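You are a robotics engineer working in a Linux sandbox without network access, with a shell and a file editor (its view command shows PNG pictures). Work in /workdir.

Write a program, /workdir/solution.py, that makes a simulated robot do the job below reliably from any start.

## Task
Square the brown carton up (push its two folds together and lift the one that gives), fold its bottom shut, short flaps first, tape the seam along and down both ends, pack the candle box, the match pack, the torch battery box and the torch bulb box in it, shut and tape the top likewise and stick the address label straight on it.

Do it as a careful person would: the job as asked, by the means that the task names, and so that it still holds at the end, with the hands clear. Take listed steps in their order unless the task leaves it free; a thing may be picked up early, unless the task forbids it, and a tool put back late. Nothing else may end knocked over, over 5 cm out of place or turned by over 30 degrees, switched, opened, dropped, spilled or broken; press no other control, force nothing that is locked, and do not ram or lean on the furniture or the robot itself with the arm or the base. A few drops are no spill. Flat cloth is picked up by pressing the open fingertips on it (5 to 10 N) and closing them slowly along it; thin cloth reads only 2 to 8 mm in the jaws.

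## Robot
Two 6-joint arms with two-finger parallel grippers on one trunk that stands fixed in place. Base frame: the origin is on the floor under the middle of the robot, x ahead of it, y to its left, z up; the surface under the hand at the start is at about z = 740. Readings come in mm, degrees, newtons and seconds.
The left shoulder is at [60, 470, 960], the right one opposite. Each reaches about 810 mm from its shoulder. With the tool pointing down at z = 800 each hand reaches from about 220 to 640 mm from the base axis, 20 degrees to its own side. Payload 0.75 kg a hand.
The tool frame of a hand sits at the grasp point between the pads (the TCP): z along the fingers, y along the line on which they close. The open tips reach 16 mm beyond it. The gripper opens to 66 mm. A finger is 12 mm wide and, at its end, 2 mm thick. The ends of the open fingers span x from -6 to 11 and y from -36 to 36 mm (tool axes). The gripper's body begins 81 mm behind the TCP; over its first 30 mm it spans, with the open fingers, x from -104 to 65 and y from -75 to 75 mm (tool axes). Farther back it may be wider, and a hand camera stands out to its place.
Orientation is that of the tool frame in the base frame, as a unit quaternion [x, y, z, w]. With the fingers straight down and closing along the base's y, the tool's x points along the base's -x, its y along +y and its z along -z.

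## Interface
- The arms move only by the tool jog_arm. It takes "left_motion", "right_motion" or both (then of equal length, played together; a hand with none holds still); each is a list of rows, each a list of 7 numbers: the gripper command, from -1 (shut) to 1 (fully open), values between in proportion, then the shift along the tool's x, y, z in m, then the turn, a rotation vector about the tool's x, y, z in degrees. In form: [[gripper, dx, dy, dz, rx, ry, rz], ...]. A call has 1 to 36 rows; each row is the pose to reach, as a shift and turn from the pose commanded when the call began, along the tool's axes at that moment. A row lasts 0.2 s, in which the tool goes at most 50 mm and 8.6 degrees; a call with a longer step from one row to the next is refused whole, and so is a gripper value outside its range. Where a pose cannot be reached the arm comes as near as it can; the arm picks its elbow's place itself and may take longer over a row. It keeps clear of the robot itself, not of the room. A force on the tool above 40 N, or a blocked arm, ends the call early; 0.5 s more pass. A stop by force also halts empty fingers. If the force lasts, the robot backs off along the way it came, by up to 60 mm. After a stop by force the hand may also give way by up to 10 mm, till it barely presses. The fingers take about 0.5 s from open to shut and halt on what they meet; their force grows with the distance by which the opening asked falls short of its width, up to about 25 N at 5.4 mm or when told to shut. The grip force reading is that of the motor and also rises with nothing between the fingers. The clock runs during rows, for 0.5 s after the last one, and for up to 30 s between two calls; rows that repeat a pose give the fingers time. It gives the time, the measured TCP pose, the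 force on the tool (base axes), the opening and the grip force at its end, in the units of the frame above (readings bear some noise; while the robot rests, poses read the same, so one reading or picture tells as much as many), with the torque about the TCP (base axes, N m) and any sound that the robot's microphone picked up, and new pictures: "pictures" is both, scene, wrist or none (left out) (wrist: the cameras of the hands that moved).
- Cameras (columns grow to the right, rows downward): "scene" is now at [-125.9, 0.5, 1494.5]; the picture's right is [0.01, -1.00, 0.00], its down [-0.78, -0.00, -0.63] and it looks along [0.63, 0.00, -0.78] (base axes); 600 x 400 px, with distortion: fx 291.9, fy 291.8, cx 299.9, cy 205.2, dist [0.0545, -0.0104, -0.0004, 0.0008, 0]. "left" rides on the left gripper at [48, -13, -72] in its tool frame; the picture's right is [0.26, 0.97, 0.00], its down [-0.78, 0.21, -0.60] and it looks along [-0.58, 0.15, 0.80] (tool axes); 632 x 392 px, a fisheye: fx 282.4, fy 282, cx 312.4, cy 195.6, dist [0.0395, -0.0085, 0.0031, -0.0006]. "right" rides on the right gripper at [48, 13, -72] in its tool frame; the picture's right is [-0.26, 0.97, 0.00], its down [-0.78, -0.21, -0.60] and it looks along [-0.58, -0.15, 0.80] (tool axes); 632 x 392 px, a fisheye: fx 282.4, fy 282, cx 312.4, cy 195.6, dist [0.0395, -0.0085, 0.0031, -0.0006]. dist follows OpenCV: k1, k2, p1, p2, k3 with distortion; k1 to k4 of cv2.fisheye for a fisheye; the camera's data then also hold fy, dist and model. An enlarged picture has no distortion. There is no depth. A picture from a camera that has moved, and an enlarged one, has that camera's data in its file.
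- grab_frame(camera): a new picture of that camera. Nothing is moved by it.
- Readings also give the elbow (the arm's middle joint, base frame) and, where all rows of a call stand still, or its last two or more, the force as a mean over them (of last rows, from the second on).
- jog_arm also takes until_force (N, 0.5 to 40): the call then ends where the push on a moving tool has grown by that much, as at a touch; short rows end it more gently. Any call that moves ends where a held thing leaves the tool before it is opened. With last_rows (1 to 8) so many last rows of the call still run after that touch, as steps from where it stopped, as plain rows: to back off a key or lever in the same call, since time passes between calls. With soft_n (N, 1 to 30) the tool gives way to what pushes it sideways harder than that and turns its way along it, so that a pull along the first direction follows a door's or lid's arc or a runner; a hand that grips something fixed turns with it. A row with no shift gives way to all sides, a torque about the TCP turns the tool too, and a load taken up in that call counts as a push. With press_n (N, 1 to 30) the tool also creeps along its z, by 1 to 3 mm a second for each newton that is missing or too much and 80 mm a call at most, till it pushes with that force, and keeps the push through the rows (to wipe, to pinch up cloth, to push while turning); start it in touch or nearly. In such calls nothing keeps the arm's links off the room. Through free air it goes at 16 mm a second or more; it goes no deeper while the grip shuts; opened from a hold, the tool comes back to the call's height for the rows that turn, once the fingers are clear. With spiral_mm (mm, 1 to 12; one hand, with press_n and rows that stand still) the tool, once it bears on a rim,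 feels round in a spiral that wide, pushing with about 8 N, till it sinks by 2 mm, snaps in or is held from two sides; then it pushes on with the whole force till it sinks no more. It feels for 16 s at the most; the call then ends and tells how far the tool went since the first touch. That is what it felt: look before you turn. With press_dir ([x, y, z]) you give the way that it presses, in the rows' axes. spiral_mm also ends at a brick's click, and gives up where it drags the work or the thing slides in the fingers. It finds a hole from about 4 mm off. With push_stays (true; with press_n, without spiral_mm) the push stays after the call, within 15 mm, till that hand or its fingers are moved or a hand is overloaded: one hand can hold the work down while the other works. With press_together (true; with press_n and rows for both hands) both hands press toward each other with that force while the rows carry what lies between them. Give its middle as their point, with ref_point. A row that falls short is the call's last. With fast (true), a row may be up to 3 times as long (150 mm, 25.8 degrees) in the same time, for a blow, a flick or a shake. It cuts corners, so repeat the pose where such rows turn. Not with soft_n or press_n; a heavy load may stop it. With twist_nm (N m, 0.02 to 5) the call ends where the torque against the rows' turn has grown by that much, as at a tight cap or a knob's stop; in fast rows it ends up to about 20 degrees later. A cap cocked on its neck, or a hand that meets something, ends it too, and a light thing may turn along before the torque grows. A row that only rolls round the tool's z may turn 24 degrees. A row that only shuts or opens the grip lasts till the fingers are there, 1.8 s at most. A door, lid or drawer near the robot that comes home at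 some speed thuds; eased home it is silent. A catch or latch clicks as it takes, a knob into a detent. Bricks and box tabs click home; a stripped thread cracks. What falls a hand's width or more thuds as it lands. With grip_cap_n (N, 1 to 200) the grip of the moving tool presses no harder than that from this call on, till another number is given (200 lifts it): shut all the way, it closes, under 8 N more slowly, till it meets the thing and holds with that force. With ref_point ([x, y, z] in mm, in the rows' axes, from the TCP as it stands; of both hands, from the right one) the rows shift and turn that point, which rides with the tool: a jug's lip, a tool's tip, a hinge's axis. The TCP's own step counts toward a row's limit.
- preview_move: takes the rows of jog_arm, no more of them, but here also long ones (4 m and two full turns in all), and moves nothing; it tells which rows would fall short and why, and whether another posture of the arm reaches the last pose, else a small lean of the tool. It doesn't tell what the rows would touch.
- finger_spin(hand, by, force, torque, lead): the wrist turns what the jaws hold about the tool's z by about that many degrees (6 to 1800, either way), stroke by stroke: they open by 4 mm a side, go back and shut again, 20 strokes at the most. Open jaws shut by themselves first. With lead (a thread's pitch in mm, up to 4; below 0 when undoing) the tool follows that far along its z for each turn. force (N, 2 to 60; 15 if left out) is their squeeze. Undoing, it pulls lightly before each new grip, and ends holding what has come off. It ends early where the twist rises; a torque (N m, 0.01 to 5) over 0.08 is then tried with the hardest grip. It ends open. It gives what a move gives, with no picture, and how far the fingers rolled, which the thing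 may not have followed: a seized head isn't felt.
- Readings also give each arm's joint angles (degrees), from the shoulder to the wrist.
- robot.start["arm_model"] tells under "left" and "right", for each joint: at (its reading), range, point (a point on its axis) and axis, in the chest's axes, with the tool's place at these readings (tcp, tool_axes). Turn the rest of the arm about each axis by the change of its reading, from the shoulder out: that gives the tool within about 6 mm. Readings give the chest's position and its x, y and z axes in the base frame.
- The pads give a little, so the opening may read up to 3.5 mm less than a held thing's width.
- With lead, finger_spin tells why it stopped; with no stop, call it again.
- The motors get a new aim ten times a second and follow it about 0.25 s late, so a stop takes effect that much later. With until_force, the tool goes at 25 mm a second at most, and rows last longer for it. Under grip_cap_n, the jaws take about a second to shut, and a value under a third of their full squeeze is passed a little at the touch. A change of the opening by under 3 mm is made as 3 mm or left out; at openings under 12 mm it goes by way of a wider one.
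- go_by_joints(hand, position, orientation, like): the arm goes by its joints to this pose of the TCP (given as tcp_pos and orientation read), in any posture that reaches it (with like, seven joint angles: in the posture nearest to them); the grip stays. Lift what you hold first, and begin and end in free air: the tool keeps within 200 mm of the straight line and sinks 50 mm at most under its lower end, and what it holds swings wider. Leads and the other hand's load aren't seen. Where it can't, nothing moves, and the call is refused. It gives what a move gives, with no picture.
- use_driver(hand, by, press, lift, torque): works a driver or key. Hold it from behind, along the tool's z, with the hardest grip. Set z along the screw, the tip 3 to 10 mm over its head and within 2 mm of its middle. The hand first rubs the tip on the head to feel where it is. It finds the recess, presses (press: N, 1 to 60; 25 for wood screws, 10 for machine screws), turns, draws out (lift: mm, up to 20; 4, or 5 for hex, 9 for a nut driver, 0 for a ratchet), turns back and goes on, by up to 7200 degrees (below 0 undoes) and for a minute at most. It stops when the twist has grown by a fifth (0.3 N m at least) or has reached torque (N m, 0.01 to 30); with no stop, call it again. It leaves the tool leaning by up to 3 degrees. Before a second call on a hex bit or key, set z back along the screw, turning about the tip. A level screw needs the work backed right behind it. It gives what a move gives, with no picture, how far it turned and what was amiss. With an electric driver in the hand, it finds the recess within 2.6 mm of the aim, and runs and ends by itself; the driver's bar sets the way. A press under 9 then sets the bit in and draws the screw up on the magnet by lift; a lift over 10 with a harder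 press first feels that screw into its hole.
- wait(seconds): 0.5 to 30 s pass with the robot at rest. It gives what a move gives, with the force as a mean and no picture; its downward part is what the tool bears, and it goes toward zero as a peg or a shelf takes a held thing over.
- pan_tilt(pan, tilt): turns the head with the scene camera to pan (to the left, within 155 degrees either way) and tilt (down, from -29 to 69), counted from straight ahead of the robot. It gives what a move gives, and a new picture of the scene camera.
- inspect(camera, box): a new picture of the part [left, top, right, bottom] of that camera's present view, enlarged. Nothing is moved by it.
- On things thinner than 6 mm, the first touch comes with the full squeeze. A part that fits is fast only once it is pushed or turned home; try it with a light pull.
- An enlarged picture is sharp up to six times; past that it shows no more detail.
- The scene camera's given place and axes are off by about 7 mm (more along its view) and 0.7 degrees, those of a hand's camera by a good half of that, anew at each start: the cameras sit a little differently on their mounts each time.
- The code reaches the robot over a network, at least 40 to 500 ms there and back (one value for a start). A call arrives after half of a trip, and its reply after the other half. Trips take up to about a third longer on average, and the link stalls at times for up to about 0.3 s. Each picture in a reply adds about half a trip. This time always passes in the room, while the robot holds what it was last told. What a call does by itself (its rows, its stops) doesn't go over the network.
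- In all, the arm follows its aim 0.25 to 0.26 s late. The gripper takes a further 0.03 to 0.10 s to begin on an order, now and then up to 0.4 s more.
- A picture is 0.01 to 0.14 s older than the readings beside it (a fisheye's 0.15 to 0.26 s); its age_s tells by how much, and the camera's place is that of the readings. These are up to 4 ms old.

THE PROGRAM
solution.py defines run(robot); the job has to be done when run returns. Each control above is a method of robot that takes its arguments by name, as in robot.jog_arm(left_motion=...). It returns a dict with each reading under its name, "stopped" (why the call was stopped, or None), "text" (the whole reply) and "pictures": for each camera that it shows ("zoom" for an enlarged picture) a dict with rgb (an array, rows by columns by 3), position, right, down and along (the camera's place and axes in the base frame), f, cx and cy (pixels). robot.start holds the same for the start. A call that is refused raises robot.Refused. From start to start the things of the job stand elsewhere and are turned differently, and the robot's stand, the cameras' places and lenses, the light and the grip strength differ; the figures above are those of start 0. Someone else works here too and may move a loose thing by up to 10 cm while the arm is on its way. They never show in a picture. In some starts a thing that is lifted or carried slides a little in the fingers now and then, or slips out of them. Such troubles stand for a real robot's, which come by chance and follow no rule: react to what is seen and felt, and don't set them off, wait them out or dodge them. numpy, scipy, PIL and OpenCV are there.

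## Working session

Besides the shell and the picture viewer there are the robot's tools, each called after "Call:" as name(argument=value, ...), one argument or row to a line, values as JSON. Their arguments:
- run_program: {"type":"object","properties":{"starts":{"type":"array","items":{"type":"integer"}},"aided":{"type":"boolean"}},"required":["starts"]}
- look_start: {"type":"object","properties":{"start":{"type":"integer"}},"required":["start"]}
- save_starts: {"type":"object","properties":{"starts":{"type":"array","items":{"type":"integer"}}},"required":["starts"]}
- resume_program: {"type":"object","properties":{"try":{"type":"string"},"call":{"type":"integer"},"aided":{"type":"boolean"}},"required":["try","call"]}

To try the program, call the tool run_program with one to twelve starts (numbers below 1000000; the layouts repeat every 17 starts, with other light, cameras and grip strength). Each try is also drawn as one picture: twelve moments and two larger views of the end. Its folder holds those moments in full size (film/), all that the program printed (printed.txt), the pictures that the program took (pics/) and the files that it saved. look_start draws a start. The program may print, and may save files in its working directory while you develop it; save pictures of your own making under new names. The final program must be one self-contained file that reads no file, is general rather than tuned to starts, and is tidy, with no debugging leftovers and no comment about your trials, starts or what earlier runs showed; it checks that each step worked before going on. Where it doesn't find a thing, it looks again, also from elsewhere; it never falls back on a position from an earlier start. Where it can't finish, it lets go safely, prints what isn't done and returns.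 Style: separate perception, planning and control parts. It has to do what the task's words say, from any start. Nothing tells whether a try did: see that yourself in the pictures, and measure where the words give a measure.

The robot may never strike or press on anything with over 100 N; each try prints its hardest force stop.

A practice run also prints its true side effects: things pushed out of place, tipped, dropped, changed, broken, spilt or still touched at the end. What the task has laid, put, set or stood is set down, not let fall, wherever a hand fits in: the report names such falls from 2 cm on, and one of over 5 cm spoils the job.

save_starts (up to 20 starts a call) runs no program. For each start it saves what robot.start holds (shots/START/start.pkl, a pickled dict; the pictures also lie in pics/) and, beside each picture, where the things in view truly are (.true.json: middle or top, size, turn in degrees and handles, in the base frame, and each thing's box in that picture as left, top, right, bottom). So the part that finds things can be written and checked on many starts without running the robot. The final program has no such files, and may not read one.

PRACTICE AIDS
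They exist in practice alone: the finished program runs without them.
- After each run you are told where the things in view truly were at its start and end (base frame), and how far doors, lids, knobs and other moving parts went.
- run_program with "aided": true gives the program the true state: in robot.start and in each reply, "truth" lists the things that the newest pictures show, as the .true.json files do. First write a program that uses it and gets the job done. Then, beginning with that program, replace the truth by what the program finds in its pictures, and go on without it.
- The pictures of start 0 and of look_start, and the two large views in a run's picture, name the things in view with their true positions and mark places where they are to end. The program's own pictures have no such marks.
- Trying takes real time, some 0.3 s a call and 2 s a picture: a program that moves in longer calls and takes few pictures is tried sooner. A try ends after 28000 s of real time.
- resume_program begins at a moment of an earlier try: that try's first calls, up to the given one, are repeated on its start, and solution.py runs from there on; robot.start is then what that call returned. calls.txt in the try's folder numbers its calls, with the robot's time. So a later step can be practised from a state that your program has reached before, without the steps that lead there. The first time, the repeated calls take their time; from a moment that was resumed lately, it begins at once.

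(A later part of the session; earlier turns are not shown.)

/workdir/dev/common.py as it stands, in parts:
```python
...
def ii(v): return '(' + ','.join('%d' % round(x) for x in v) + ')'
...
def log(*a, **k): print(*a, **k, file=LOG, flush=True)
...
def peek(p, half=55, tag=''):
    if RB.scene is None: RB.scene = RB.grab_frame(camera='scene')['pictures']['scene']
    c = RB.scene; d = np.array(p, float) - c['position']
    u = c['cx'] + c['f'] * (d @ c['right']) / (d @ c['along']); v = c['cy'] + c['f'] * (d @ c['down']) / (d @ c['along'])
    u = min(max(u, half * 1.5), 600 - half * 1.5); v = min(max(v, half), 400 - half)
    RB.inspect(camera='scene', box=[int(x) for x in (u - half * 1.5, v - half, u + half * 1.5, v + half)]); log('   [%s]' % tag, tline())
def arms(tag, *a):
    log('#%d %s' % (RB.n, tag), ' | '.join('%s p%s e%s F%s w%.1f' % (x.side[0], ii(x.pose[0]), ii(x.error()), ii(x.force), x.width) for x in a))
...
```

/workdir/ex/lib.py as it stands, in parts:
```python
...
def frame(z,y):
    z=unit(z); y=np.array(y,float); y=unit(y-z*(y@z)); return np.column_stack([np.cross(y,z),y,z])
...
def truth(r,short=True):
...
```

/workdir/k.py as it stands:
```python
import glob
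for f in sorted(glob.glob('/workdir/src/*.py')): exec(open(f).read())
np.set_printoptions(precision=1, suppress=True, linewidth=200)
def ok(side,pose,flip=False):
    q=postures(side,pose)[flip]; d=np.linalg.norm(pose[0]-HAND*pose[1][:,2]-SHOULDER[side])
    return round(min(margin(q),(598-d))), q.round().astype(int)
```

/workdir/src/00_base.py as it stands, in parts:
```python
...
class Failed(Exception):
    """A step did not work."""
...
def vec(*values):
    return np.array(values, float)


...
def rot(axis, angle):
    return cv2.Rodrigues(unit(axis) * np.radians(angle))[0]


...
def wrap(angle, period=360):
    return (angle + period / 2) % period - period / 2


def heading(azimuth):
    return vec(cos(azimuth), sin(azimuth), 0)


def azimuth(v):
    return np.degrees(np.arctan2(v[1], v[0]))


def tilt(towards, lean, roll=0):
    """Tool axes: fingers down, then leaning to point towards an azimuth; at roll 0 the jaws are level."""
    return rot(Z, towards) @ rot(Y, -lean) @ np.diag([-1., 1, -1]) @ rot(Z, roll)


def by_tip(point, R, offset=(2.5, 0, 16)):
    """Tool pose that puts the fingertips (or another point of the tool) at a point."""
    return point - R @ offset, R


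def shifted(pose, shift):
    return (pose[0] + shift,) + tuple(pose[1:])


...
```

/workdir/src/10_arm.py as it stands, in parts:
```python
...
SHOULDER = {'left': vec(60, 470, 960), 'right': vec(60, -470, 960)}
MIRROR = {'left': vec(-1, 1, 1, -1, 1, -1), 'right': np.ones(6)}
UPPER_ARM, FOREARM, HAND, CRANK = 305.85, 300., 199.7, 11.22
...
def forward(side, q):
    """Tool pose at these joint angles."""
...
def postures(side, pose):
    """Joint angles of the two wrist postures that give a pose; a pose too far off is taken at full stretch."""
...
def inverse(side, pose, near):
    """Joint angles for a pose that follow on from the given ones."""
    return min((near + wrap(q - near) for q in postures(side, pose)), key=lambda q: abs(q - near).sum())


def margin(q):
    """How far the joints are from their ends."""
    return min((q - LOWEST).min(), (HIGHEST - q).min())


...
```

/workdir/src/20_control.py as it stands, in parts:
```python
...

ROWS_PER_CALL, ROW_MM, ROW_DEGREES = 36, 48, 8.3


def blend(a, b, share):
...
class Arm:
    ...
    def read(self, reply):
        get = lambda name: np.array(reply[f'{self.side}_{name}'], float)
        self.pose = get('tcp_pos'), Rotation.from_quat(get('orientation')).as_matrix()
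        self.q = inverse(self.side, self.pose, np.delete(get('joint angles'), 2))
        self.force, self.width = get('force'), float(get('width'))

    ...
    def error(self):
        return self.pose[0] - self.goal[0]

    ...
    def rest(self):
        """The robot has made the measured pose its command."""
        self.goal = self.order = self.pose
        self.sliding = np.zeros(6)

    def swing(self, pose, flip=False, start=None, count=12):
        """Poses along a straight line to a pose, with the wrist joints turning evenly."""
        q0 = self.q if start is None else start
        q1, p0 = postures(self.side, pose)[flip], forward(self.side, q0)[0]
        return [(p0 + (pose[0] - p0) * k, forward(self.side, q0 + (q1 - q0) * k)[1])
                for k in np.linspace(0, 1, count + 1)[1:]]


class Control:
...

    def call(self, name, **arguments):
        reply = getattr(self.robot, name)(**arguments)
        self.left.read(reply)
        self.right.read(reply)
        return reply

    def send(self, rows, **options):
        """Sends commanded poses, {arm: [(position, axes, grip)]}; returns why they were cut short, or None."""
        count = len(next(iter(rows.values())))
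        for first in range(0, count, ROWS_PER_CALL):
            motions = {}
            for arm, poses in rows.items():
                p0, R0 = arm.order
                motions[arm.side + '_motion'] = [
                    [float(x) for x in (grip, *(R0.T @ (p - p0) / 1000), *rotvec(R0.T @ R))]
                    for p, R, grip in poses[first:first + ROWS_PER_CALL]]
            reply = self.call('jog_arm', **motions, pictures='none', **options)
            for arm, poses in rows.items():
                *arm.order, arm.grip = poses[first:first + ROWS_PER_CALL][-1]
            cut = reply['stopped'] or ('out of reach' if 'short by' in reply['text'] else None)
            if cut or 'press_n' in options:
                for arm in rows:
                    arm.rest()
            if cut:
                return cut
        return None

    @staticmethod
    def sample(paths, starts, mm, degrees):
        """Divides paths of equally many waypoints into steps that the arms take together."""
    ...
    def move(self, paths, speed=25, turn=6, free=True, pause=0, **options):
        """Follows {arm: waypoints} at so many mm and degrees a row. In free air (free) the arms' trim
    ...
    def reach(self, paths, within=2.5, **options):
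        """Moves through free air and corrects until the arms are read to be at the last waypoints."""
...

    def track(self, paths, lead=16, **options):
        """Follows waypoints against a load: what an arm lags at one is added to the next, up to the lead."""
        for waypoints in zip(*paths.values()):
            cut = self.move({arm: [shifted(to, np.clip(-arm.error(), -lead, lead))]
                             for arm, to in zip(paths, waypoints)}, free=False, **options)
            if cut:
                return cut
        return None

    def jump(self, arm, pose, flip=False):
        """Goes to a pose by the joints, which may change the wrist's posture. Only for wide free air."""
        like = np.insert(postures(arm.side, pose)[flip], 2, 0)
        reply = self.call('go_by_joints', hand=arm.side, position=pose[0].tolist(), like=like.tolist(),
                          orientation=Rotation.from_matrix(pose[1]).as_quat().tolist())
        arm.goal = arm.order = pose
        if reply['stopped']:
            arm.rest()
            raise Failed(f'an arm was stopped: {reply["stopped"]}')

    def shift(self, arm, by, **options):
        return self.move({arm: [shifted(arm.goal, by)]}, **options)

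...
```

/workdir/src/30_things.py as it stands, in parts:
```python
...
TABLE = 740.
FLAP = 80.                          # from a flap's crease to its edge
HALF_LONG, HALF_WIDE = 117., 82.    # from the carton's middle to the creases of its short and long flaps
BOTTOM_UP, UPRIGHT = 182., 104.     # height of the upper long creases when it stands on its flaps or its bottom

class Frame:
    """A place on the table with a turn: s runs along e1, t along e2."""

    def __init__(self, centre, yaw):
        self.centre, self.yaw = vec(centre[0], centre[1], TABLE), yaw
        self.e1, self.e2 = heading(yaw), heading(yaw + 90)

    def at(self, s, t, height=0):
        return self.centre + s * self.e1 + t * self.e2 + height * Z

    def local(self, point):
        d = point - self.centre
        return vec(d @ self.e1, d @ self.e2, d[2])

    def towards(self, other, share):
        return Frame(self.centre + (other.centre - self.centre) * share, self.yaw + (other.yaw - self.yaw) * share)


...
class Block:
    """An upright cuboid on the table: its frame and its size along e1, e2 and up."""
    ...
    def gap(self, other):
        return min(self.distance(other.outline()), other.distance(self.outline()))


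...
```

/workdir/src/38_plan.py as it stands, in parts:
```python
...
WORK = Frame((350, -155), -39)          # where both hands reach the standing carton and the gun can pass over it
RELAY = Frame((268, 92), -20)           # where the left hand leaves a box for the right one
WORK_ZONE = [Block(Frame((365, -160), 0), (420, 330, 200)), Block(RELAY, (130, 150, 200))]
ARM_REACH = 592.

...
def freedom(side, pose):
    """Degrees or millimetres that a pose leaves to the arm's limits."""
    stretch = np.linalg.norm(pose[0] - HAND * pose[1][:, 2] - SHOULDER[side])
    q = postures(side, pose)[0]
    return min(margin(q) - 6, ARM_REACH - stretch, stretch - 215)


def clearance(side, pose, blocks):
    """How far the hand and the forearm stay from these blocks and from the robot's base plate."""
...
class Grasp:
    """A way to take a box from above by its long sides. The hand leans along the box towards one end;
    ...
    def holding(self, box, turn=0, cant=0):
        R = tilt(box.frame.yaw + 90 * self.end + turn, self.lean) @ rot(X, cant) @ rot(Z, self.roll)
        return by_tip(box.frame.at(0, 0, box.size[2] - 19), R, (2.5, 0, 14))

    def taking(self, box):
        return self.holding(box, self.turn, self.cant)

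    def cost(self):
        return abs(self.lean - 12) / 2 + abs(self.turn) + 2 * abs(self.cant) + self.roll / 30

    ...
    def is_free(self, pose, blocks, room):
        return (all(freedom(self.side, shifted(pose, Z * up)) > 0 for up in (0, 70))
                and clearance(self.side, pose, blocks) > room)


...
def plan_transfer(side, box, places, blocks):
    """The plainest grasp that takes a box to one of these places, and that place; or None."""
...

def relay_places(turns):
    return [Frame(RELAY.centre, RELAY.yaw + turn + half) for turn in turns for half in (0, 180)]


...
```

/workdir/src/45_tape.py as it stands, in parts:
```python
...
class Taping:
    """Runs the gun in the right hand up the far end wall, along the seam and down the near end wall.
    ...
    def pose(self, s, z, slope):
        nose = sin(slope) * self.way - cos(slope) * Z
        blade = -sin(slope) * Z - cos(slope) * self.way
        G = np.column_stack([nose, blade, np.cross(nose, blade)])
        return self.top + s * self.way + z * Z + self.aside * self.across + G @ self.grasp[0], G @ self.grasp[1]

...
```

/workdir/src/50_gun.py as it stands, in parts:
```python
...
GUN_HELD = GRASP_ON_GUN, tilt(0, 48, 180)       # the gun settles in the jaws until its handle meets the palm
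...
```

```bash
cd /workdir; grep -h grip runs/074*/log.txt; cat > t9.py <<'E'
exec(open('k.py').read())
import pickle
def tau(side,q):
    q=q*MIRROR[side]; W=rot(Z,q[0]); F=W@rot(Y,q[1]+q[2]); R4=F@rot(Z,q[3]); R=R4@rot(Y,q[4])@rot(Z,q[5])
    e=W@rot(Y,q[1]+CRANK)@Z*UPPER_ARM; w=e+F[:,2]*300
    ms=[(.79,e*.68,1),(.32,e+F[:,2]*105,2),(.41,e+F[:,2]*250,3),(.12,w+R[:,2]*46,4),(.55,w+R[:,2]*85-R[:,0]*12,5)]
    ax=[(Z,0*Z),(W[:,1],0*Z),(W[:,1],e),(F[:,2],w),(R4[:,1],w),(R[:,2],w)]
    return np.array([sum(np.cross(c-o,-9.81*m*Z)@a for m,c,k in ms if k>=j)/1000 for j,(a,o) in enumerate(ax)])*MIRROR[side]
if __name__=='__main__':
  for f in sorted(glob.glob('runs/074*/cal.pkl')):
    D=pickle.load(open(f,'rb'))
    for side in ('left','right'):
        S=[d for d in D if d['side']==side]; S=S[max(i for i,d in enumerate(S) if d['tag']=='open'):]; A=[d for d in S if d['tag']=='air']; T=np.array([d['t']['centre'] for d in A]); Q=[d['q'] for d in A]; G=[tau(side,q) for q in Q]
        loc=lambda d:d['pose'][1].T@(vec(*d['t']['centre'])-d['pose'][0])
        print(f[5:15],side,len(A),'open',loc(S[0]),'shut',loc(S[1]))
        def res(x,m):
            o=[]
            for q,g,t in zip(Q,G,T):
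                p,R=forward(side,q+(x[3:9] if m&1 else 0)+(x[9:15]*g if m&2 else 0)+(x[15:21]*np.tanh(g/.03) if m&4 else 0)); o.append(p+R@x[:3]-t)
            return np.r_[np.ravel(o),x[3:]*.7]
        for m in (0,1,3,7):
            r=least_squares(res,np.zeros(21),args=(m,)); e=r.fun[:len(A)*3].reshape(-1,3)
            print('   m%d rms'%m,e.std(0),'mean',e.mean(0) if m==0 else '','c',r.x[:3],*[np.round(r.x[3+6*k:9+6*k],1) for k in range(3) if m>>k&1])
E
python3 t9.py
```

```text
#9 grip torch bulb box r p(552,-70,768) e(1,0,-1) F(-2,-2,1) w38.7
#71 grip match pack l p(422,275,764) e(-1,0,-2) F(-3,1,5) w50.6
#8 grip torch bulb box r p(320,-10,766) e(-2,0,-3) F(0,-1,3) w39.1
#70 grip match pack l p(440,120,762) e(3,0,-1) F(-5,3,4) w50.5
#8 grip torch bulb box r p(497,-122,766) e(0,-3,-3) F(-4,-3,3) w38.9
#71 grip match pack l p(335,121,765) e(2,2,0) F(-3,2,3) w50.7
074_start2 left 26 open [ 1.3  0.5 10.5] shut [0.9 0.1 8.7]
   m0 rms [2.4 1.5 1.2] mean [-1.3 -2.3 -0.5] c [2.  2.4 9.2]
   m1 rms [0.6 0.5 0.7] mean  c [ 1.5  0.3 11.3] [-0.4 -0.3 -0.1  0.3  0.8  0. ]
   m3 rms [0.5 0.6 0.5] mean  c [ 1.6  0.3 10. ] [-0.4  0.4  0.1  0.3  1.  -0. ] [-0.  -0.  -0.1 -0.9 -0.1 -0. ]
   m7 rms [0.5 0.6 0.5] mean  c [ 1.4  0.3 10. ] [-0.5  0.2  0.   0.3  1.  -0. ] [ 0.  -0.1 -0.1 -1.1 -0.4  0. ] [-0.   0.2  0.   0.1  0.1  0. ]
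074_start2 right 26 open [ 0.8  1.1 10.5] shut [ 1.4 -4.8 11.7]
   m0 rms [1.5 1.4 1.7] mean [-0.4  1.9 -0.3] c [ 1.3 -0.6  9.7]
   m1 rms [0.6 0.9 0.5] mean  c [ 0.1  0.  11.1] [-0.6  0.2 -0.5  0.5  1.2  0. ]
   m3 rms [0.5 0.8 0.4] mean  c [ 0.  -0.  10.3] [-0.5  0.6 -0.7  0.3  1.3 -0. ] [-0.  -0.   0.  -0.9  0.4 -0. ]
   m7 rms [0.5 0.8 0.4] mean  c [ 0.1 -0.  10.3] [-0.5  0.3 -0.4  0.3  1.3  0. ] [ 0.  -0.   0.  -0.7  0.5  0. ] [-0.   0.3 -0.4 -0.1 -0.   0. ]
074_start3 left 26 open [-0.5 -2.  11.2] shut [-0.7  0.1 10.3]
   m0 rms [3.8 3.1 5.6] mean [-2.2 -3.8 -0.6] c [ 7.3  3.8 22.2]
   m1 rms [1.9 2.2 5.3] mean  c [ 5.8  0.6 22.7] [-0.5  0.1 -0.4 -0.5  1.4  0. ]
   m3 rms [1.9 2.2 5.3] mean  c [ 5.7  0.7 23.3] [-0.5  0.  -1.2 -0.5  1.3  0. ] [-0.  -0.   0.3  0.8 -0.1  0. ]
   m7 rms [1.8 2.2 5.3] mean  c [ 5.6  0.6 23.1] [-0.5  0.1 -0.7 -0.5  1.3 -0. ] [-0.  -0.   0.3  1.1 -0.9  0. ] [-0.   0.1 -0.7 -0.   0.2  0.5]
074_start3 right 26 open [ 0.6 -0.  10.5] shut [ 0.3 -5.8  9.3]
   m0 rms [3.4 2.9 3.7] mean [-0.3  1.3 -0.6] c [ 0.5 -1.2  8.6]
   m1 rms [0.9 1.3 1.4] mean  c [-0.2 -0.1 12.2] [-1.3 -0.1 -0.3  2.6  1.1 -0. ]
   m3 rms [0.8 1.3 1.5] mean  c [-0.4 -0.2 12.1] [-1.2  0.1 -0.3  2.5  1.3 -0. ] [-0.  -0.  -0.  -0.1  1.1  0. ]
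   m7 rms [0.8 1.3 1.5] mean  c [-0.3 -0.3 12. ] [-1.2  0.1 -0.2  2.5  1.4 -0. ] [ 0.  -0.  -0.  -0.3  1.4  0. ] [-0.   0.1 -0.2  0.  -0.1  0. ]
074_start9 left 26 open [ 0.6 -0.9 11.1] shut [-0.2 -0.5 10.6]
   m0 rms [2.1 2.  1.8] mean [-1.3 -0.7 -0.1] c [-2.2  0.9 11.3]
   m1 rms [0.6 0.8 0.7] mean  c [-2.5  0.3  9.9] [ 0.3  0.4 -0.4 -2.   0.4 -0. ]
   m3 rms [0.6 0.7 0.8] mean  c [-2.4  0.3  9.5] [ 0.3  0.4  0.1 -1.9  0.5 -0. ] [ 0.   0.  -0.2 -0.6  0.1 -0. ]
   m7 rms [0.5 0.7 0.8] mean  c [-2.4  0.3  9.3] [ 0.3  0.3 -0.  -1.9  0.5  0. ] [ 0.  -0.  -0.1 -0.1 -0.4 -0. ] [ 0.   0.3 -0.  -0.1  0.1 -0.1]
074_start9 right 26 open [ 1.8  1.5 10.7] shut [1.4 1.9 9. ]
   m0 rms [2.3 1.2 2.3] mean [ 0.4 -1.7 -0.1] c [-1.2  0.3 12.1]
   m1 rms [0.9 1.  1.9] mean  c [-0.   0.3 13.3] [-0.2 -0.4  0.4  1.4 -0.8  0. ]
   m3 rms [0.7 0.9 1.9] mean  c [-0.2  0.  14.1] [-0.3 -0.2  0.2  1.6 -0.5  0. ] [ 0.  -0.   0.   2.1  0.7 -0. ]
   m7 rms [0.7 0.8 1.9] mean  c [-0.6 -0.  14.3] [-0.3 -0.1  0.2  1.7 -0.6  0. ] [ 0.  -0.  -0.   2.2 -0.2 -0. ] [-0.  -0.1  0.2  0.1  0.3 -0. ]
```

```bash
cd /workdir; python3 - <<'E'
from PIL import Image
import glob
ims=[Image.open(glob.glob('shots/%d/pics/*scene*.png'%n)[0]).convert('RGB').crop((130,60,600,320)).resize((300,166)) for n in (1,2,4,5,6,8,10,11,12,13,14,15)]
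M=Image.new('RGB',(1200,498))
for i,im in enumerate(ims): M.paste(im,(i%4*300,i//4*166))
M.save('m.png')
E
ls shots/1/pics runs/074_start3/pics | head -20; cat runs/073_start7/pics/449_zoom.json | tr -d ' \n' | cut -c1-600; python3 -c "
from PIL import Image;print(Image.open('/workdir/runs/073_start7/pics/449_zoom.png').size)"
```

```text
runs/074_start3/pics:
000_left.json
000_left.png
000_right.json
000_right.png
000_scene.json
000_scene.png
001_scene.json
001_scene.png
006_right.json
006_right.png
008_right.json
008_right.png
011_right.json
011_right.png
015_right.json
015_right.png
017_right.json
017_right.png
020_right.json
{"position":[-125.4,-41.7,1498.7],"right":[-0.4544,-0.8908,0.0],"down":[-0.6299,0.3213,-0.7071],"along":[0.6298,-0.3213,-0.7072],"f":788.5,"cx":416.8,"cy":71.6,"age_s":0.122}
(600, 396)
```

View /workdir/m.png

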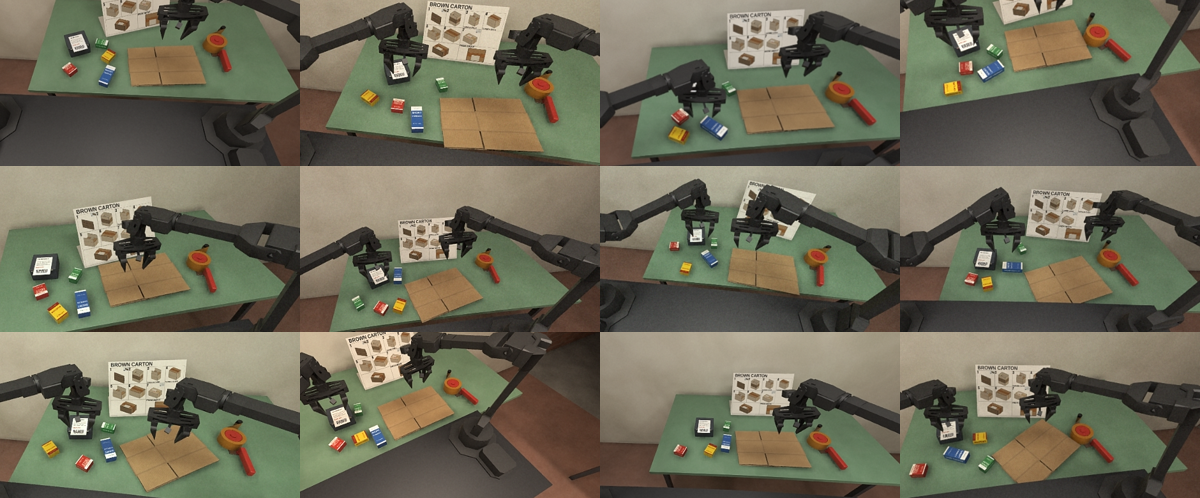

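```bash
cd /workdir; cat > t10.py <<'E'
exec(open('k.py').read())
import pickle
from PIL import Image
M=np.zeros((4*175,5*240,3),np.uint8)
for n in range(17):
    s=pickle.load(open('shots/%d/start.pkl'%n,'rb')); c=s['pictures']['scene']
    if n==0: print({k:(v if k!='rgb' else 0) for k,v in c.items()})
    ys,xs=np.meshgrid(np.arange(450,-750,-5.),np.arange(900,25,-5.))
    P=np.stack([xs,ys,xs*0+740],-1)-c['position']; z=P@c['along']
    u=c['cx']+c['f']*(P@c['right'])/z; v=c['cy']+c['f']*(P@c['down'])/z
    im=cv2.remap(np.array(c['rgb']),u.astype('f'),v.astype('f'),cv2.INTER_LINEAR)
    px=lambda p:(int((450-p[1])/5),int((900-p[0])/5))
    cv2.polylines(im,[np.array([px(WORK.at(a*117,b*82)) for a,b in((1,1),(1,-1),(-1,-1),(-1,1))])],True,(255,255,0)); cv2.circle(im,px(RELAY.centre),4,(0,255,255))
    cv2.line(im,px((600,450)),px((600,-750)),(255,0,255)); cv2.putText(im,str(n),(3,14),0,.5,(255,255,255))
    M[n//5*175:n//5*175+175,n%5*240:n%5*240+240]=im
Image.fromarray(M).save('m.png')
E
python3 t10.py
```

```text
{'position': array([-125.9,    0.5, 1494.5]), 'right': array([ 0., -1.,  0.]), 'down': array([-0.8, -0. , -0.6]), 'along': array([ 0.6,  0. , -0.8]), 'f': 291.9, 'cx': 299.9, 'cy': 205.2, 'fy': 291.8, 'dist': array([ 0.1, -0. , -0. ,  0. ,  0. ]), 'model': 'radial', 'age_s': 0.032, 'rgb': 0}
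```

View /workdir/m.png

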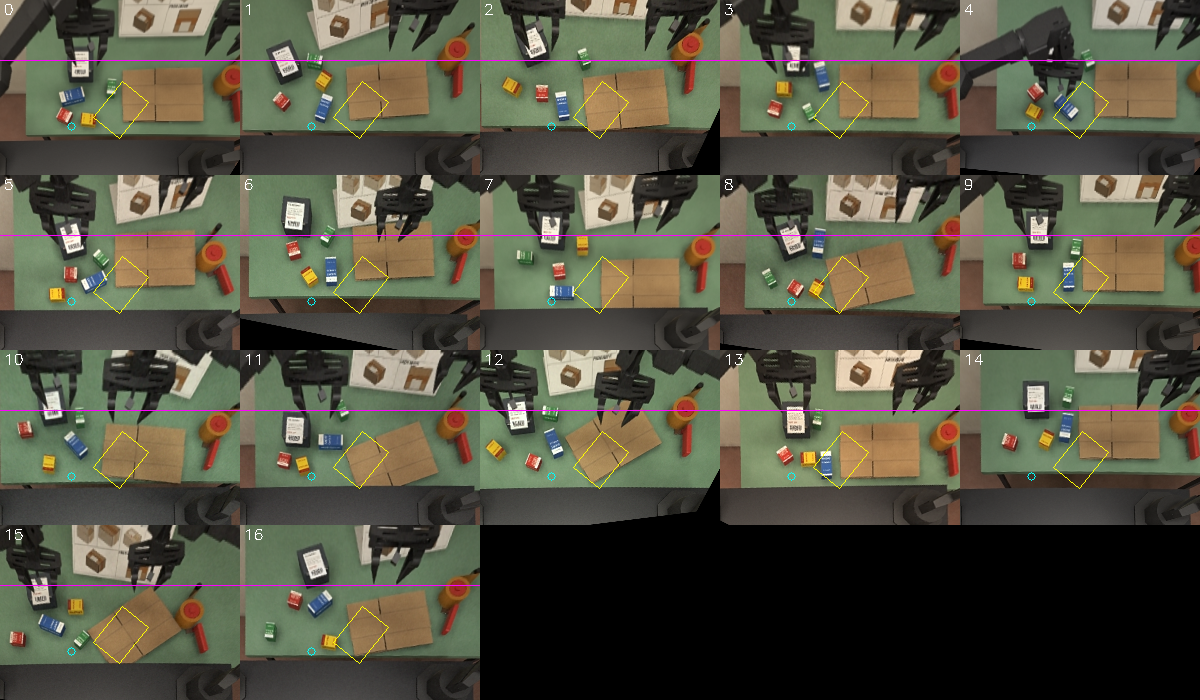

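```bash
cd /workdir; cat > t11.py <<'E'
exec(open('k.py').read())
class C: right=None
def sc(side,p):
    q=postures(side,p)[0]; return min(margin(q),598-np.linalg.norm(p[0]-HAND*p[1][:,2]-SHOULDER[side]))
def keys(K):
    o={}
    for nm,h in (('B',184),('T',109)):
        T=Taping(C,K.at(0,0,h),-K.e1,GUN_HELD)
        o['far'+nm]=min(sc('right',T.pose(*a)) for a in ((-175,0,40),(-160,-62,40),(-130,-62,40)))
        o['top'+nm]=min(sc('right',T.pose(*a)) for a in ((-110,12,6),(0,12,0),(95,12,-10)))
        near=((138,34,-45),(153,22,-70),(153,-8,-70),(130,-50,-70),(130,-50,-40))
        o['near'+nm]=min(sc('right',T.pose(*a)) for a in near)
        if nm=='T': o['plate']=min(clearance('right',T.pose(*a),[]) for a in near)
        o['h1'+nm]=sc('left',by_tip(K.at(-25,0,h+40),tilt(K.yaw-20,52))); o['h2'+nm]=sc('left',by_tip(K.at(5,52,h+45),tilt(-88,70)))
    o['lflap']=sc('left',by_tip(K.at(-50,0,150),tilt(K.yaw,30,180)))
    o['lay']=sc('right',(K.at(161,-81,150),tilt(K.yaw+180,50)))
    o['strad']=sc('right',by_tip(K.at(-100,28,290),tilt(K.yaw+90,25)))
    return o
first=True
for yaw in (-39,-46):
  for x in (350,385):
    for y in (-150,-190,-230):
        o=keys(Frame((x,y),yaw))
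        if first: print(' '*16+''.join('%6s'%k for k in o)); first=False
        print('%4d %4d %5d '%(yaw,x,y)+''.join('%6d'%v for v in o.values()))
E
python3 t11.py
```

```text
                  farB  topB nearB   h1B   h2B  farT  topT nearT plate   h1T   h2T lflap   lay strad
 -39  350  -150     32    66    29    38    34    28    65    22     2    32    26    26    27    65
 -39  350  -190     30    63    29    30    27    27    60    28     2    25    21     3    25    67
 -39  350  -230     23    60    29    11    20    26    53    33     2    16    14   -34    23    68
 -39  385  -150      1    61    31    35    29    20    61    23     2    30    22    22    22    62
 -39  385  -190     -2    62    33    26    22    17    62    29     2    22    16    -7    21    67
 -39  385  -230     -8    58    34     0    10    11    56    34     2    11     8   -44    18    68
 -46  350  -150     42    68    17    38    32    35    63    14     2    33    25    26    33    63
 -46  350  -190     38    68    25    31    26    34    59    21     2    26    19    12    31    66
 -46  350  -230     34    64    26    15    18    33    55    27     2    17    12   -24    27    67
 -46  385  -150     34    68    21    35    28    29    66    15     2    30    21    21    29    60
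 -46  385  -190     33    66    29    27    21    28    64    22     2    23    15     1    27    66
 -46  385  -230     27    63    30     1     3    26    59    28     2    13     5   -35    25    67
```

```bash
cd /workdir
python3 - <<'E'
s=open('src/20_control.py').read()
s=s.replace('''    def track(self''','''    def go(self, paths, **options):
        """A move that must not be cut short."""
        cut = self.move(paths, **options)
        if cut:
            raise Failed(f'a move was cut short: {cut}')

    def travel(self, arm, pose, height, grip=None):
        """Rises to a height, swings over and comes down to a pose."""
        grip = arm.grip if grip is None else grip
        raised = lambda to: shifted(to, Z * max(0, height - to[0][2]))
        over = arm.swing(raised(pose), start=inverse(arm.side, raised(arm.pose), arm.q))
        self.go({arm: [raised(arm.pose), *[(*step, grip) for step in over], pose]}, speed=35, turn=8)

    def park(self, *arms, height=1040):
        """Takes hands out of the way and out of the head camera's view."""
        for arm in arms:
            if np.linalg.norm(arm.pose[0] - PARKED[arm.side][0]) > 30:
                self.travel(arm, PARKED[arm.side], height)

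    def lift_off(self, arm, by):
        """Ends a push and withdraws."""
        arm.rest()
        self.go({arm: [shifted(arm.pose, by)]}, speed=15)

    def track(self''')
s=s.replace("ROWS_PER_CALL, ROW_MM, ROW_DEGREES = 36, 48, 8.3\n","ROWS_PER_CALL, ROW_MM, ROW_DEGREES = 36, 48, 8.3\nPARKED = {'left': (vec(340, 400, 1040), tilt(-20, 25)), 'right': (vec(340, -520, 1040), tilt(10, 25))}\n")
s=s.replace('''            if cut:
                return cut
        return None

    def jump''','''            if cut:
                raise Failed(f'a push was cut short: {cut}')

    def jump''')
a=s.index("    def jump"); b=s.index("    def shift")
s=s[:a]+s[b:]
s=s.replace("def swing(self, pose, flip=False, start=None, count=12):","def swing(self, pose, start=None, count=12):").replace("postures(self.side, pose)[flip], forward","postures(self.side, pose)[0], forward")
open('src/20_control.py','w').write(s)

s=open('src/30_things.py').read()
s=s.replace('''s runs along e1, t along e2."""

    def __init__(self, centre, yaw):
        self.centre, self.yaw = vec(centre[0], centre[1], TABLE), yaw
        self.e1, self.e2 = heading(yaw), heading(yaw + 90)''','''s runs along e1, t along e2, which a carton's skew turns towards e1."""

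    def __init__(self, centre, yaw, skew=0.):
        self.centre, self.yaw, self.skew = vec(centre[0], centre[1], TABLE), yaw, skew
        self.e1, self.e2 = heading(yaw), heading(yaw + 90 - skew)''').replace("182., 104.","182., 103.")
open('src/30_things.py','w').write(s)

s=open('src/38_plan.py').read()
a=s.index("WORK = "); b=s.index("ARM_REACH")
s=s[:a]+s[b:]
a=s.index("def relay_places")
s=s[:a]+'''class Site:
    """Where the work is done, given the table's near edge, and what stands about."""

    def __init__(self, edge, feeder):
        self.edge, self.feeder, self.boxes = edge, feeder, {}
        # Both hands reach the standing carton here, and the gun can pass over it.
        self.work = Frame((max(355, edge + 95), -190), -43)
        self.blank = Frame((max(355, edge + 75), -235), -87)
        # Here the left hand leaves a box for the right one, pointing to the right shoulder.
        x = max(268, edge + 42)
        relay = vec(x, SHOULDER['right'][1] + np.sqrt(592 ** 2 - (x - SHOULDER['right'][0]) ** 2), 0)
        self.relay = Frame(relay, azimuth(relay - SHOULDER['right']) - 90)
        self.relay_zone = Block(self.relay, (130, 140, 200))
        self.zones = [self.relay_zone, Block(Frame((self.work.centre[0] + 10, -190), 0), (420, 380, 200))]

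    def blocks(self, but=None):
        return [self.feeder] + [box for name, box in self.boxes.items() if name != but]

    def carton_blocks(self):
        return [Block(self.work, (240, 170, UPRIGHT + FLAP)), Block(self.work, (234, 280, 165))]

    def relay_places(self, turns):
        return [Frame(self.relay.centre, self.relay.yaw + turn + half) for turn in turns for half in (0, 180)]

    def parking_places(self, name):
        """Free places for a box on the left, the nearest first, with the box pointing to the left shoulder."""
        box, blocks = self.boxes[name], self.blocks(name)
        spots = sorted((vec(x, y, TABLE) for x in range(int(max(self.edge, 225)) + 55, 481, 25) for y in range(90, 341, 25)),
                       key=lambda spot: np.linalg.norm(spot - box.frame.centre))
        places = [Block(Frame(spot, azimuth(spot - SHOULDER['left']) + 90), box.size) for spot in spots]
        places = [place.frame for place in places if all(place.gap(block) > 32 for block in blocks)
                  and all(place.gap(zone) > 3 for zone in self.zones)]
        return [Frame(place.centre, place.yaw + half) for place in places[:6] for half in (0, 180)]

    def plan_relay(self, name):
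        return plan_transfer('left', self.boxes[name], self.relay_places((0, -10, 10)),
                             self.blocks(name) + self.carton_blocks())

    def in_the_way(self):
        return [name for name, box in self.boxes.items()
                if any(box.gap(zone) < 0 for zone in self.zones) or not self.plan_relay(name)]

    def plan_clearing(self, name):
        """Takes a box to the left, or with the right hand to where the left one gets it."""
        box, blocks = self.boxes[name], self.blocks(name)
        plans = [(plan_transfer('left', box, self.parking_places(name), blocks), 0)]
        if all(self.relay_zone.gap(other) > 0 for other in self.boxes.values()):
            plans.append((plan_transfer('right', box, self.relay_places((0, -20, 20, -45, 45, 90)), blocks), 20))
        plans = [(plan[0].cost() + detour, index, plan) for index, (plan, detour) in enumerate(plans) if plan]
        return min(plans)[2] if plans else None

'''
s=s.replace("box.frame.at(0, 0, box.size[2] - 19)","box.frame.at(0, 0, box.size[2] - 22)")
open('src/38_plan.py','w').write(s)
E
cat > src/39_boxes.py <<'E'

# ------------------------------------------------------------ the job's steps

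BOX_GRIP, FULL_GRIP = 14, 200   # N

# Across the middle of the carton, clear of the short flaps' sweep: s, t, height of the support, the hand's lean.
PACKING = {'torch bulb box': (-28, 0, 7, 8), 'candle box': (23, 0, 7, 8),
           'match pack': (4, -37, 43, 2), 'torch battery box': (4, 40, 43, 15)}


def holds(arm, box):
    return box.size[0] - 6 < arm.width < box.size[0] + 4


def take_box(job, name, plan):
    """Picks a box up with the grasp that plan(name) gives; returns the arm, the grasp and the planned place."""
    control, site = job.control, job.site
    for _ in range(5):
        box, planned = site.boxes[name], plan(name)
        if not planned:
            raise Failed(f'no hand can get at the {name}')
        grasp, place = planned
        arm = getattr(control, grasp.side)
        control.park(control.other(arm))
        control.travel(arm, shifted(grasp.taking(box), Z * 70), job.travel_height, 1)
        site.boxes[name] = job.eyes.box_under(arm, name, box)
        if site.boxes[name] is None:
            control.park(arm)
            site.boxes[name] = job.eyes.box(name)
            continue
        if not site.boxes[name].frame.is_near(box.frame, 10, 8):
            continue
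        box = site.boxes[name]
        control.reach({arm: [shifted(grasp.taking(box), Z * 35)]}, within=1.5, speed=15)
        cut = control.move({arm: [grasp.taking(box)]}, speed=8, free=False)
        if not cut and arm.error()[2] < 6:
            control.move({arm: [(*grasp.taking(box), -1), grasp.holding(box)]}, turn=3, free=False, pause=6, grip_cap_n=BOX_GRIP)
            arms('took ' + name, arm)
            if holds(arm, box):
                return arm, grasp, place
        control.grip(arm, 1)
        control.lift_off(arm, Z * 70)
        control.park(arm)
        site.boxes[name] = job.eyes.box(name)
    raise Failed(f'the {name} could not be picked up')


def carry(job, arm, box, pose, height):
    """Brings the held box over a pose at this height and sets it down there; returns whether it arrived."""
    control = job.control
    raised = lambda to: shifted(to, Z * (height - to[0][2]))
    over = arm.swing(raised(pose), start=inverse(arm.side, raised(arm.pose), arm.q))
    control.move({arm: [raised(arm.pose), *over]}, speed=22)
    if not holds(arm, box) or np.linalg.norm(arm.pose[0] - raised(pose)[0]) > 20:
        control.grip(arm, 1)
        return False
    control.reach({arm: [shifted(pose, Z * min(60, height - pose[0][2]))]}, within=1.5, speed=15)
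    control.move({arm: [shifted(pose, Z * 15)]}, speed=10, free=False)
    control.move({arm: [pose]}, speed=5, free=False, pause=1); arms('set', arm)
    arrived = holds(arm, box) and abs(arm.error()[2]) < 14
    control.grip(arm, min(1, (box.size[0] + 7) / 33 - 1))
    control.move({arm: [shifted(arm.goal, Z * 45)]}, speed=10, free=False)
    return arrived


def transfer(job, name, plan):
    """Moves a box to another place on the table and finds it there."""
    site = job.site
    arm, grasp, place = take_box(job, name, plan)
    box, there = site.boxes[name], Block(place, site.boxes[name].size)
    way = [Block(box.frame.towards(place, k), (box.size[1], box.size[1], 1)) for k in np.linspace(0, 1, 9)]
    height = 95 if any(site.feeder.gap(step) < 0 for step in way) else 55
    pose = shifted(grasp.holding(there), Z * 1)
    site.boxes[name] = there
    if not carry(job, arm, box, pose, pose[0][2] + height):
        job.control.park(arm)
        site.boxes[name] = job.eyes.box(name)


def clear_work_place(job):
    """Moves the boxes that lie where the carton will be handled."""
    site = job.site
    for _ in range(14):
        names = sorted(site.in_the_way(), key=lambda name: -site.boxes[name].frame.centre[1])
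        if not names:
            return
        name = next((name for name in names if site.plan_clearing(name)), None)
        if name is None:
            break
        transfer(job, name, site.plan_clearing)
    raise Failed('the work place could not be cleared')


def pack(job):
    """The left hand brings each box within reach of the right one, which lowers it into the carton."""
    control, site = job.control, job.site
    for name, (s, t, support, lean) in PACKING.items():
        def plan(name):
            box = site.boxes[name]
            options = [Grasp('right', end, lean) for end in (1, -1)]
            options = [grasp for grasp in options if grasp.is_free(grasp.taking(box), site.blocks(name) + site.carton_blocks(), 0)]
            return (options[0], None) if options else None

        for _ in range(4):
            if plan(name):
                break
            transfer(job, name, site.plan_relay)
        control.park(control.left, height=job.travel_height)
        carton = job.eyes.carton(UPRIGHT, site.work)
        arm, grasp, _ = take_box(job, name, plan)
        box = site.boxes.pop(name)
        place = Frame(carton.at(s, t), carton.yaw + 90 - 90 * grasp.end)
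        pose = shifted(grasp.holding(Block(place, box.size)), Z * (support + 5))
        if not carry(job, arm, box, pose, TABLE + UPRIGHT + FLAP + 50):
            raise Failed(f'the {name} did not get into the carton')
        control.park(arm, height=990); peek(carton.at(0, 0, 60), 45); log(name, ii(carton.local(vec(*RB.truth[name]['centre']))), RB.truth[name]['yaw'] - carton.yaw, RB.truth[name]['tilt'])

E
python3 - <<'E'
s=open('src/30_things.py').read()
s=s.replace('''    def towards(''','''    def is_near(self, other, mm, degrees):
        return np.linalg.norm(self.centre - other.centre) < mm and abs(wrap(self.yaw - other.yaw)) < degrees

    def towards(''')
open('src/30_things.py','w').write(s)
s=open('src/20_control.py').read()
s=s.replace('''    def call(self''','''    def other(self, arm):
        return self.right if arm is self.left else self.left

    def call(self''')
open('src/20_control.py','w').write(s)
E
cat > src/40_square.py <<'E'

FOLDS = -115., 275.     # the flat carton's two folds, from the middle of its front wall
TUBE = 262.             # length of the squared carton with its flaps


def drag_blank(job):
    """Slides the flat carton under the fingertips to where both hands can work on it."""
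    control, target = job.control, job.site.blank
    for _ in range(6):
        blank = job.eyes.blank()
        log('blank', blank.centre, blank.yaw)
        if blank.is_near(target, 18, 7):
            return blank

        def hand(arm, frame, s, height):
            point = frame.at(s, 0, height)
            return by_tip(point, tilt(azimuth(blank.at(s, 0) - SHOULDER[arm.side]), 45 if arm is control.left else 15))

        spots, to = {control.left: -70, control.right: 200}, target
        if freedom('left', hand(control.left, blank, -70, 50)) < 0:
            spots, to = {control.right: 80}, Frame(target.centre, blank.yaw)
        for arm, s in spots.items():
            control.travel(arm, hand(arm, blank, s, 28), 880, -1)
        still = {arm: [(*arm.order, -1)] * 10 for arm in spots}
        control.send(still, press_n=4, press_dir=None)
        control.park(*spots)
    raise Failed('the flat carton could not be slid into place')

E
sed -n 1,12p runs/018*/printed.txt | cut -c1-220; sed -n 1,30p runs/022*/printed.txt | cut -c1-200
```

```text
#4 drag t=11.1 | R p(399,-328,769) dp(-6,-1,0) dR(0,0,0) F(-11,-3,11) w65.8
   TRUTH carton [402, -252, 742] y-103 t0; bw=178; lw=2
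WARN margin left -99 15 23 None
SHORT ['left hand out of reach, approached as far as the arm can: row 19 (row 19: joint 2 at its end (1 is at the shoulder); short by 8.0 mm and 0.0 degrees)']
#7 above t=17.9 | L p(431,-118,839) dp(0,0,0) dR(0,0,0) F(2,-4,2) w66.0 | R p(346,-510,820) dp(0,0,0) dR(0,0,0) F(1,-1,5) w66.0
WARN margin left -1 0 11 [ 47.8  70.5  25.1  43.3  61.1 -69. ]
SHORT ['left hand out of reach, approached as far as the arm can: row 6 (row 6: joint 2 at its end (1 is at the shoulder); short by 0.0 mm and 0.0 degrees)']
#9 down t=23.2 | L p(430,-116,819) dp(0,0,0) dR(0,0,0) F(8,-7,0) w66.0 | R p(345,-510,812) dp(0,0,0) dR(0,0,0) F(1,0,4) w66.0
#10 push t=26.1 | L p(430,-116,819) dp(0,0,0) dR(0,0,0) F(8,-8,0) w66.0 | R p(352,-468,809) dp(-3,-1,-6) dR(0,1,0) F(7,-2,-3) w66.0
#11 lift t=28.2 | L p(430,-116,819) dp(0,0,0) dR(0,0,0) F(7,-9,0) w66.0 | R p(354,-448,827) dp(-6,-1,-8) dR(0,1,0) F(2,0,-7) w66.0
   TRUTH carton [402, -252, 742] y-103 t0; bw=178; lw=2
#13 push t=30.5 | L p(430,-116,819) dp(0,0,0) dR(0,0,0) F(7,-8,0) w66.0 | R p(354,-438,831) dp(-7,-1,-8) dR(0,1,0) F(0,0,-6) w66.0
   TRUTH carton [319, -243, 745] y-91 t2; bw=103; lw=76; rw=76
#3 back t=102.1 | L p(337,-125,764) dp(-19,-10,0) dR(0,0,-1) F(-2,7,6) w65.8 | R p(315,-542,870) dp(-3,0,-4) dR(1,0,0) F(-4,5,2) w66.0
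   TRUTH carton [305, -251, 744] y-89 t1; bw=150; lw=29; rw=29
[ 14.4   8.7 141.6 -46.4  50.1 141.3]
#5 near t=109.2 | L p(337,-125,764) dp(-19,-10,0) dR(0,0,-1) F(-4,6,5) w65.8 | R p(305,-542,822) dp(0,-2,-2) dR(0,-1,0) F(2,1,4) w66.0
   TRUTH carton [305, -252, 744] y-89 t1; bw=150; lw=29; rw=29
#7 60 t=114.5 | L p(337,-125,764) dp(-19,-10,0) dR(0,0,-2) F(-4,9,7) w66.0 | R p(299,-475,875) dp(-6,-16,-3) dR(-1,1,-1) F(-2,-10,4) w66.0
   TRUTH carton [305, -251, 744] y-89 t1; bbf=0; bw=123; lw=56; rw=56
#9 arc78 t=119.2 | L p(337,-125,764) dp(-19,-10,0) dR(0,0,-2) F(-4,11,7) w66.0 | R p(301,-423,898) dp(-4,-10,2) dR(-1,0,0) F(-6,-9,8) w65.8
   TRUTH carton [306, -252, 745] y-89 t2; bbf=0; bw=102; ltf=1; lw=77; rw=77
#11 arc88 t=123.0 | L p(337,-125,764) dp(-19,-10,0) dR(0,0,-1) F(-2,8,6) w66.0 | R p(302,-391,897) dp(1,3,-5) dR(0,0,0) F(-4,-6,8) w66.0
   TRUTH carton [306, -252, 745] y-89 t2; bbf=0; bw=88; ltf=1; lw=91; rw=91
#13 press t=125.6 | L p(337,-125,764) dp(-19,-10,0) dR(0,0,-1) F(-3,7,5) w65.9 | R p(304,-389,892) dp(0,0,0) dR(0,0,0) F(-3,-3,15) w66.0
#14 left off t=130.5 | L p(332,72,955) dp(-6,-3,-8) dR(0,0,-1) F(8,-8,-3) w66.0 | R p(305,-386,886) dp(1,3,-7) dR(0,0,0) F(1,1,16) w66.0
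   TRUTH carton [306, -248, 742] y-89 t0; bbf=0; bw=85; ltf=1; lw=94; rw=94
#16 arc108 t=134.6 | L p(332,72,955) dp(-6,-3,-9) dR(0,0,-1) F(7,-8,-4) w66.0 | R p(304,-347,877) dp(0,4,-8) dR(1,0,1) F(-4,-2,13) w65.8
   TRUTH carton [306, -247, 742] y-88 t0; bbf=0; bw=71; fbf=0; ltf=1; lw=109; rw=109
#18 arc 130 t=138.3 | R p(304,-303,843) dp(0,-5,-4) dR(-1,0,-1) F(-4,-6,3) w66.0
   TRUTH carton [308, -242, 742] y-89 t0; bbf=0; bw=49; fbf=0; ltf=1; lw=130; rw=130
#20 arc 145 t=141.1 | R p(310,-283,835) dp(0,0,0) dR(0,0,0) F(5,6,4) w66.0 STOP stopped in row 8 (right hand): the force on the tool passed its limit at 41 N (the readings are from after the stop); th
   TRUTH carton [314, -231, 742] y-88 t0; bbf=0; bw=45; fbf=0; lw=135; rw=135
#22 off t=147.2 | L p(331,72,955) dp(-6,-3,-9) dR(0,0,-1) F(0,-2,-1) w66.0 | R p(302,-458,946) dp(-2,0,-2) dR(0,0,0) F(7,4,-2) w66.0
   TRUTH carton [314, -231, 742] y-88 t0; bbf=0; bw=93; lbf=0; ltf=1; lw=86; rw=86; gun [442, -627, 769] y-6 t0
   TRUTH carton [314, -231, 742] y-88 t0; bbf=0; bw=93; lbf=0; ltf=1; lw=86; rw=86; gun [442, -627, 769] y-6 t0
```

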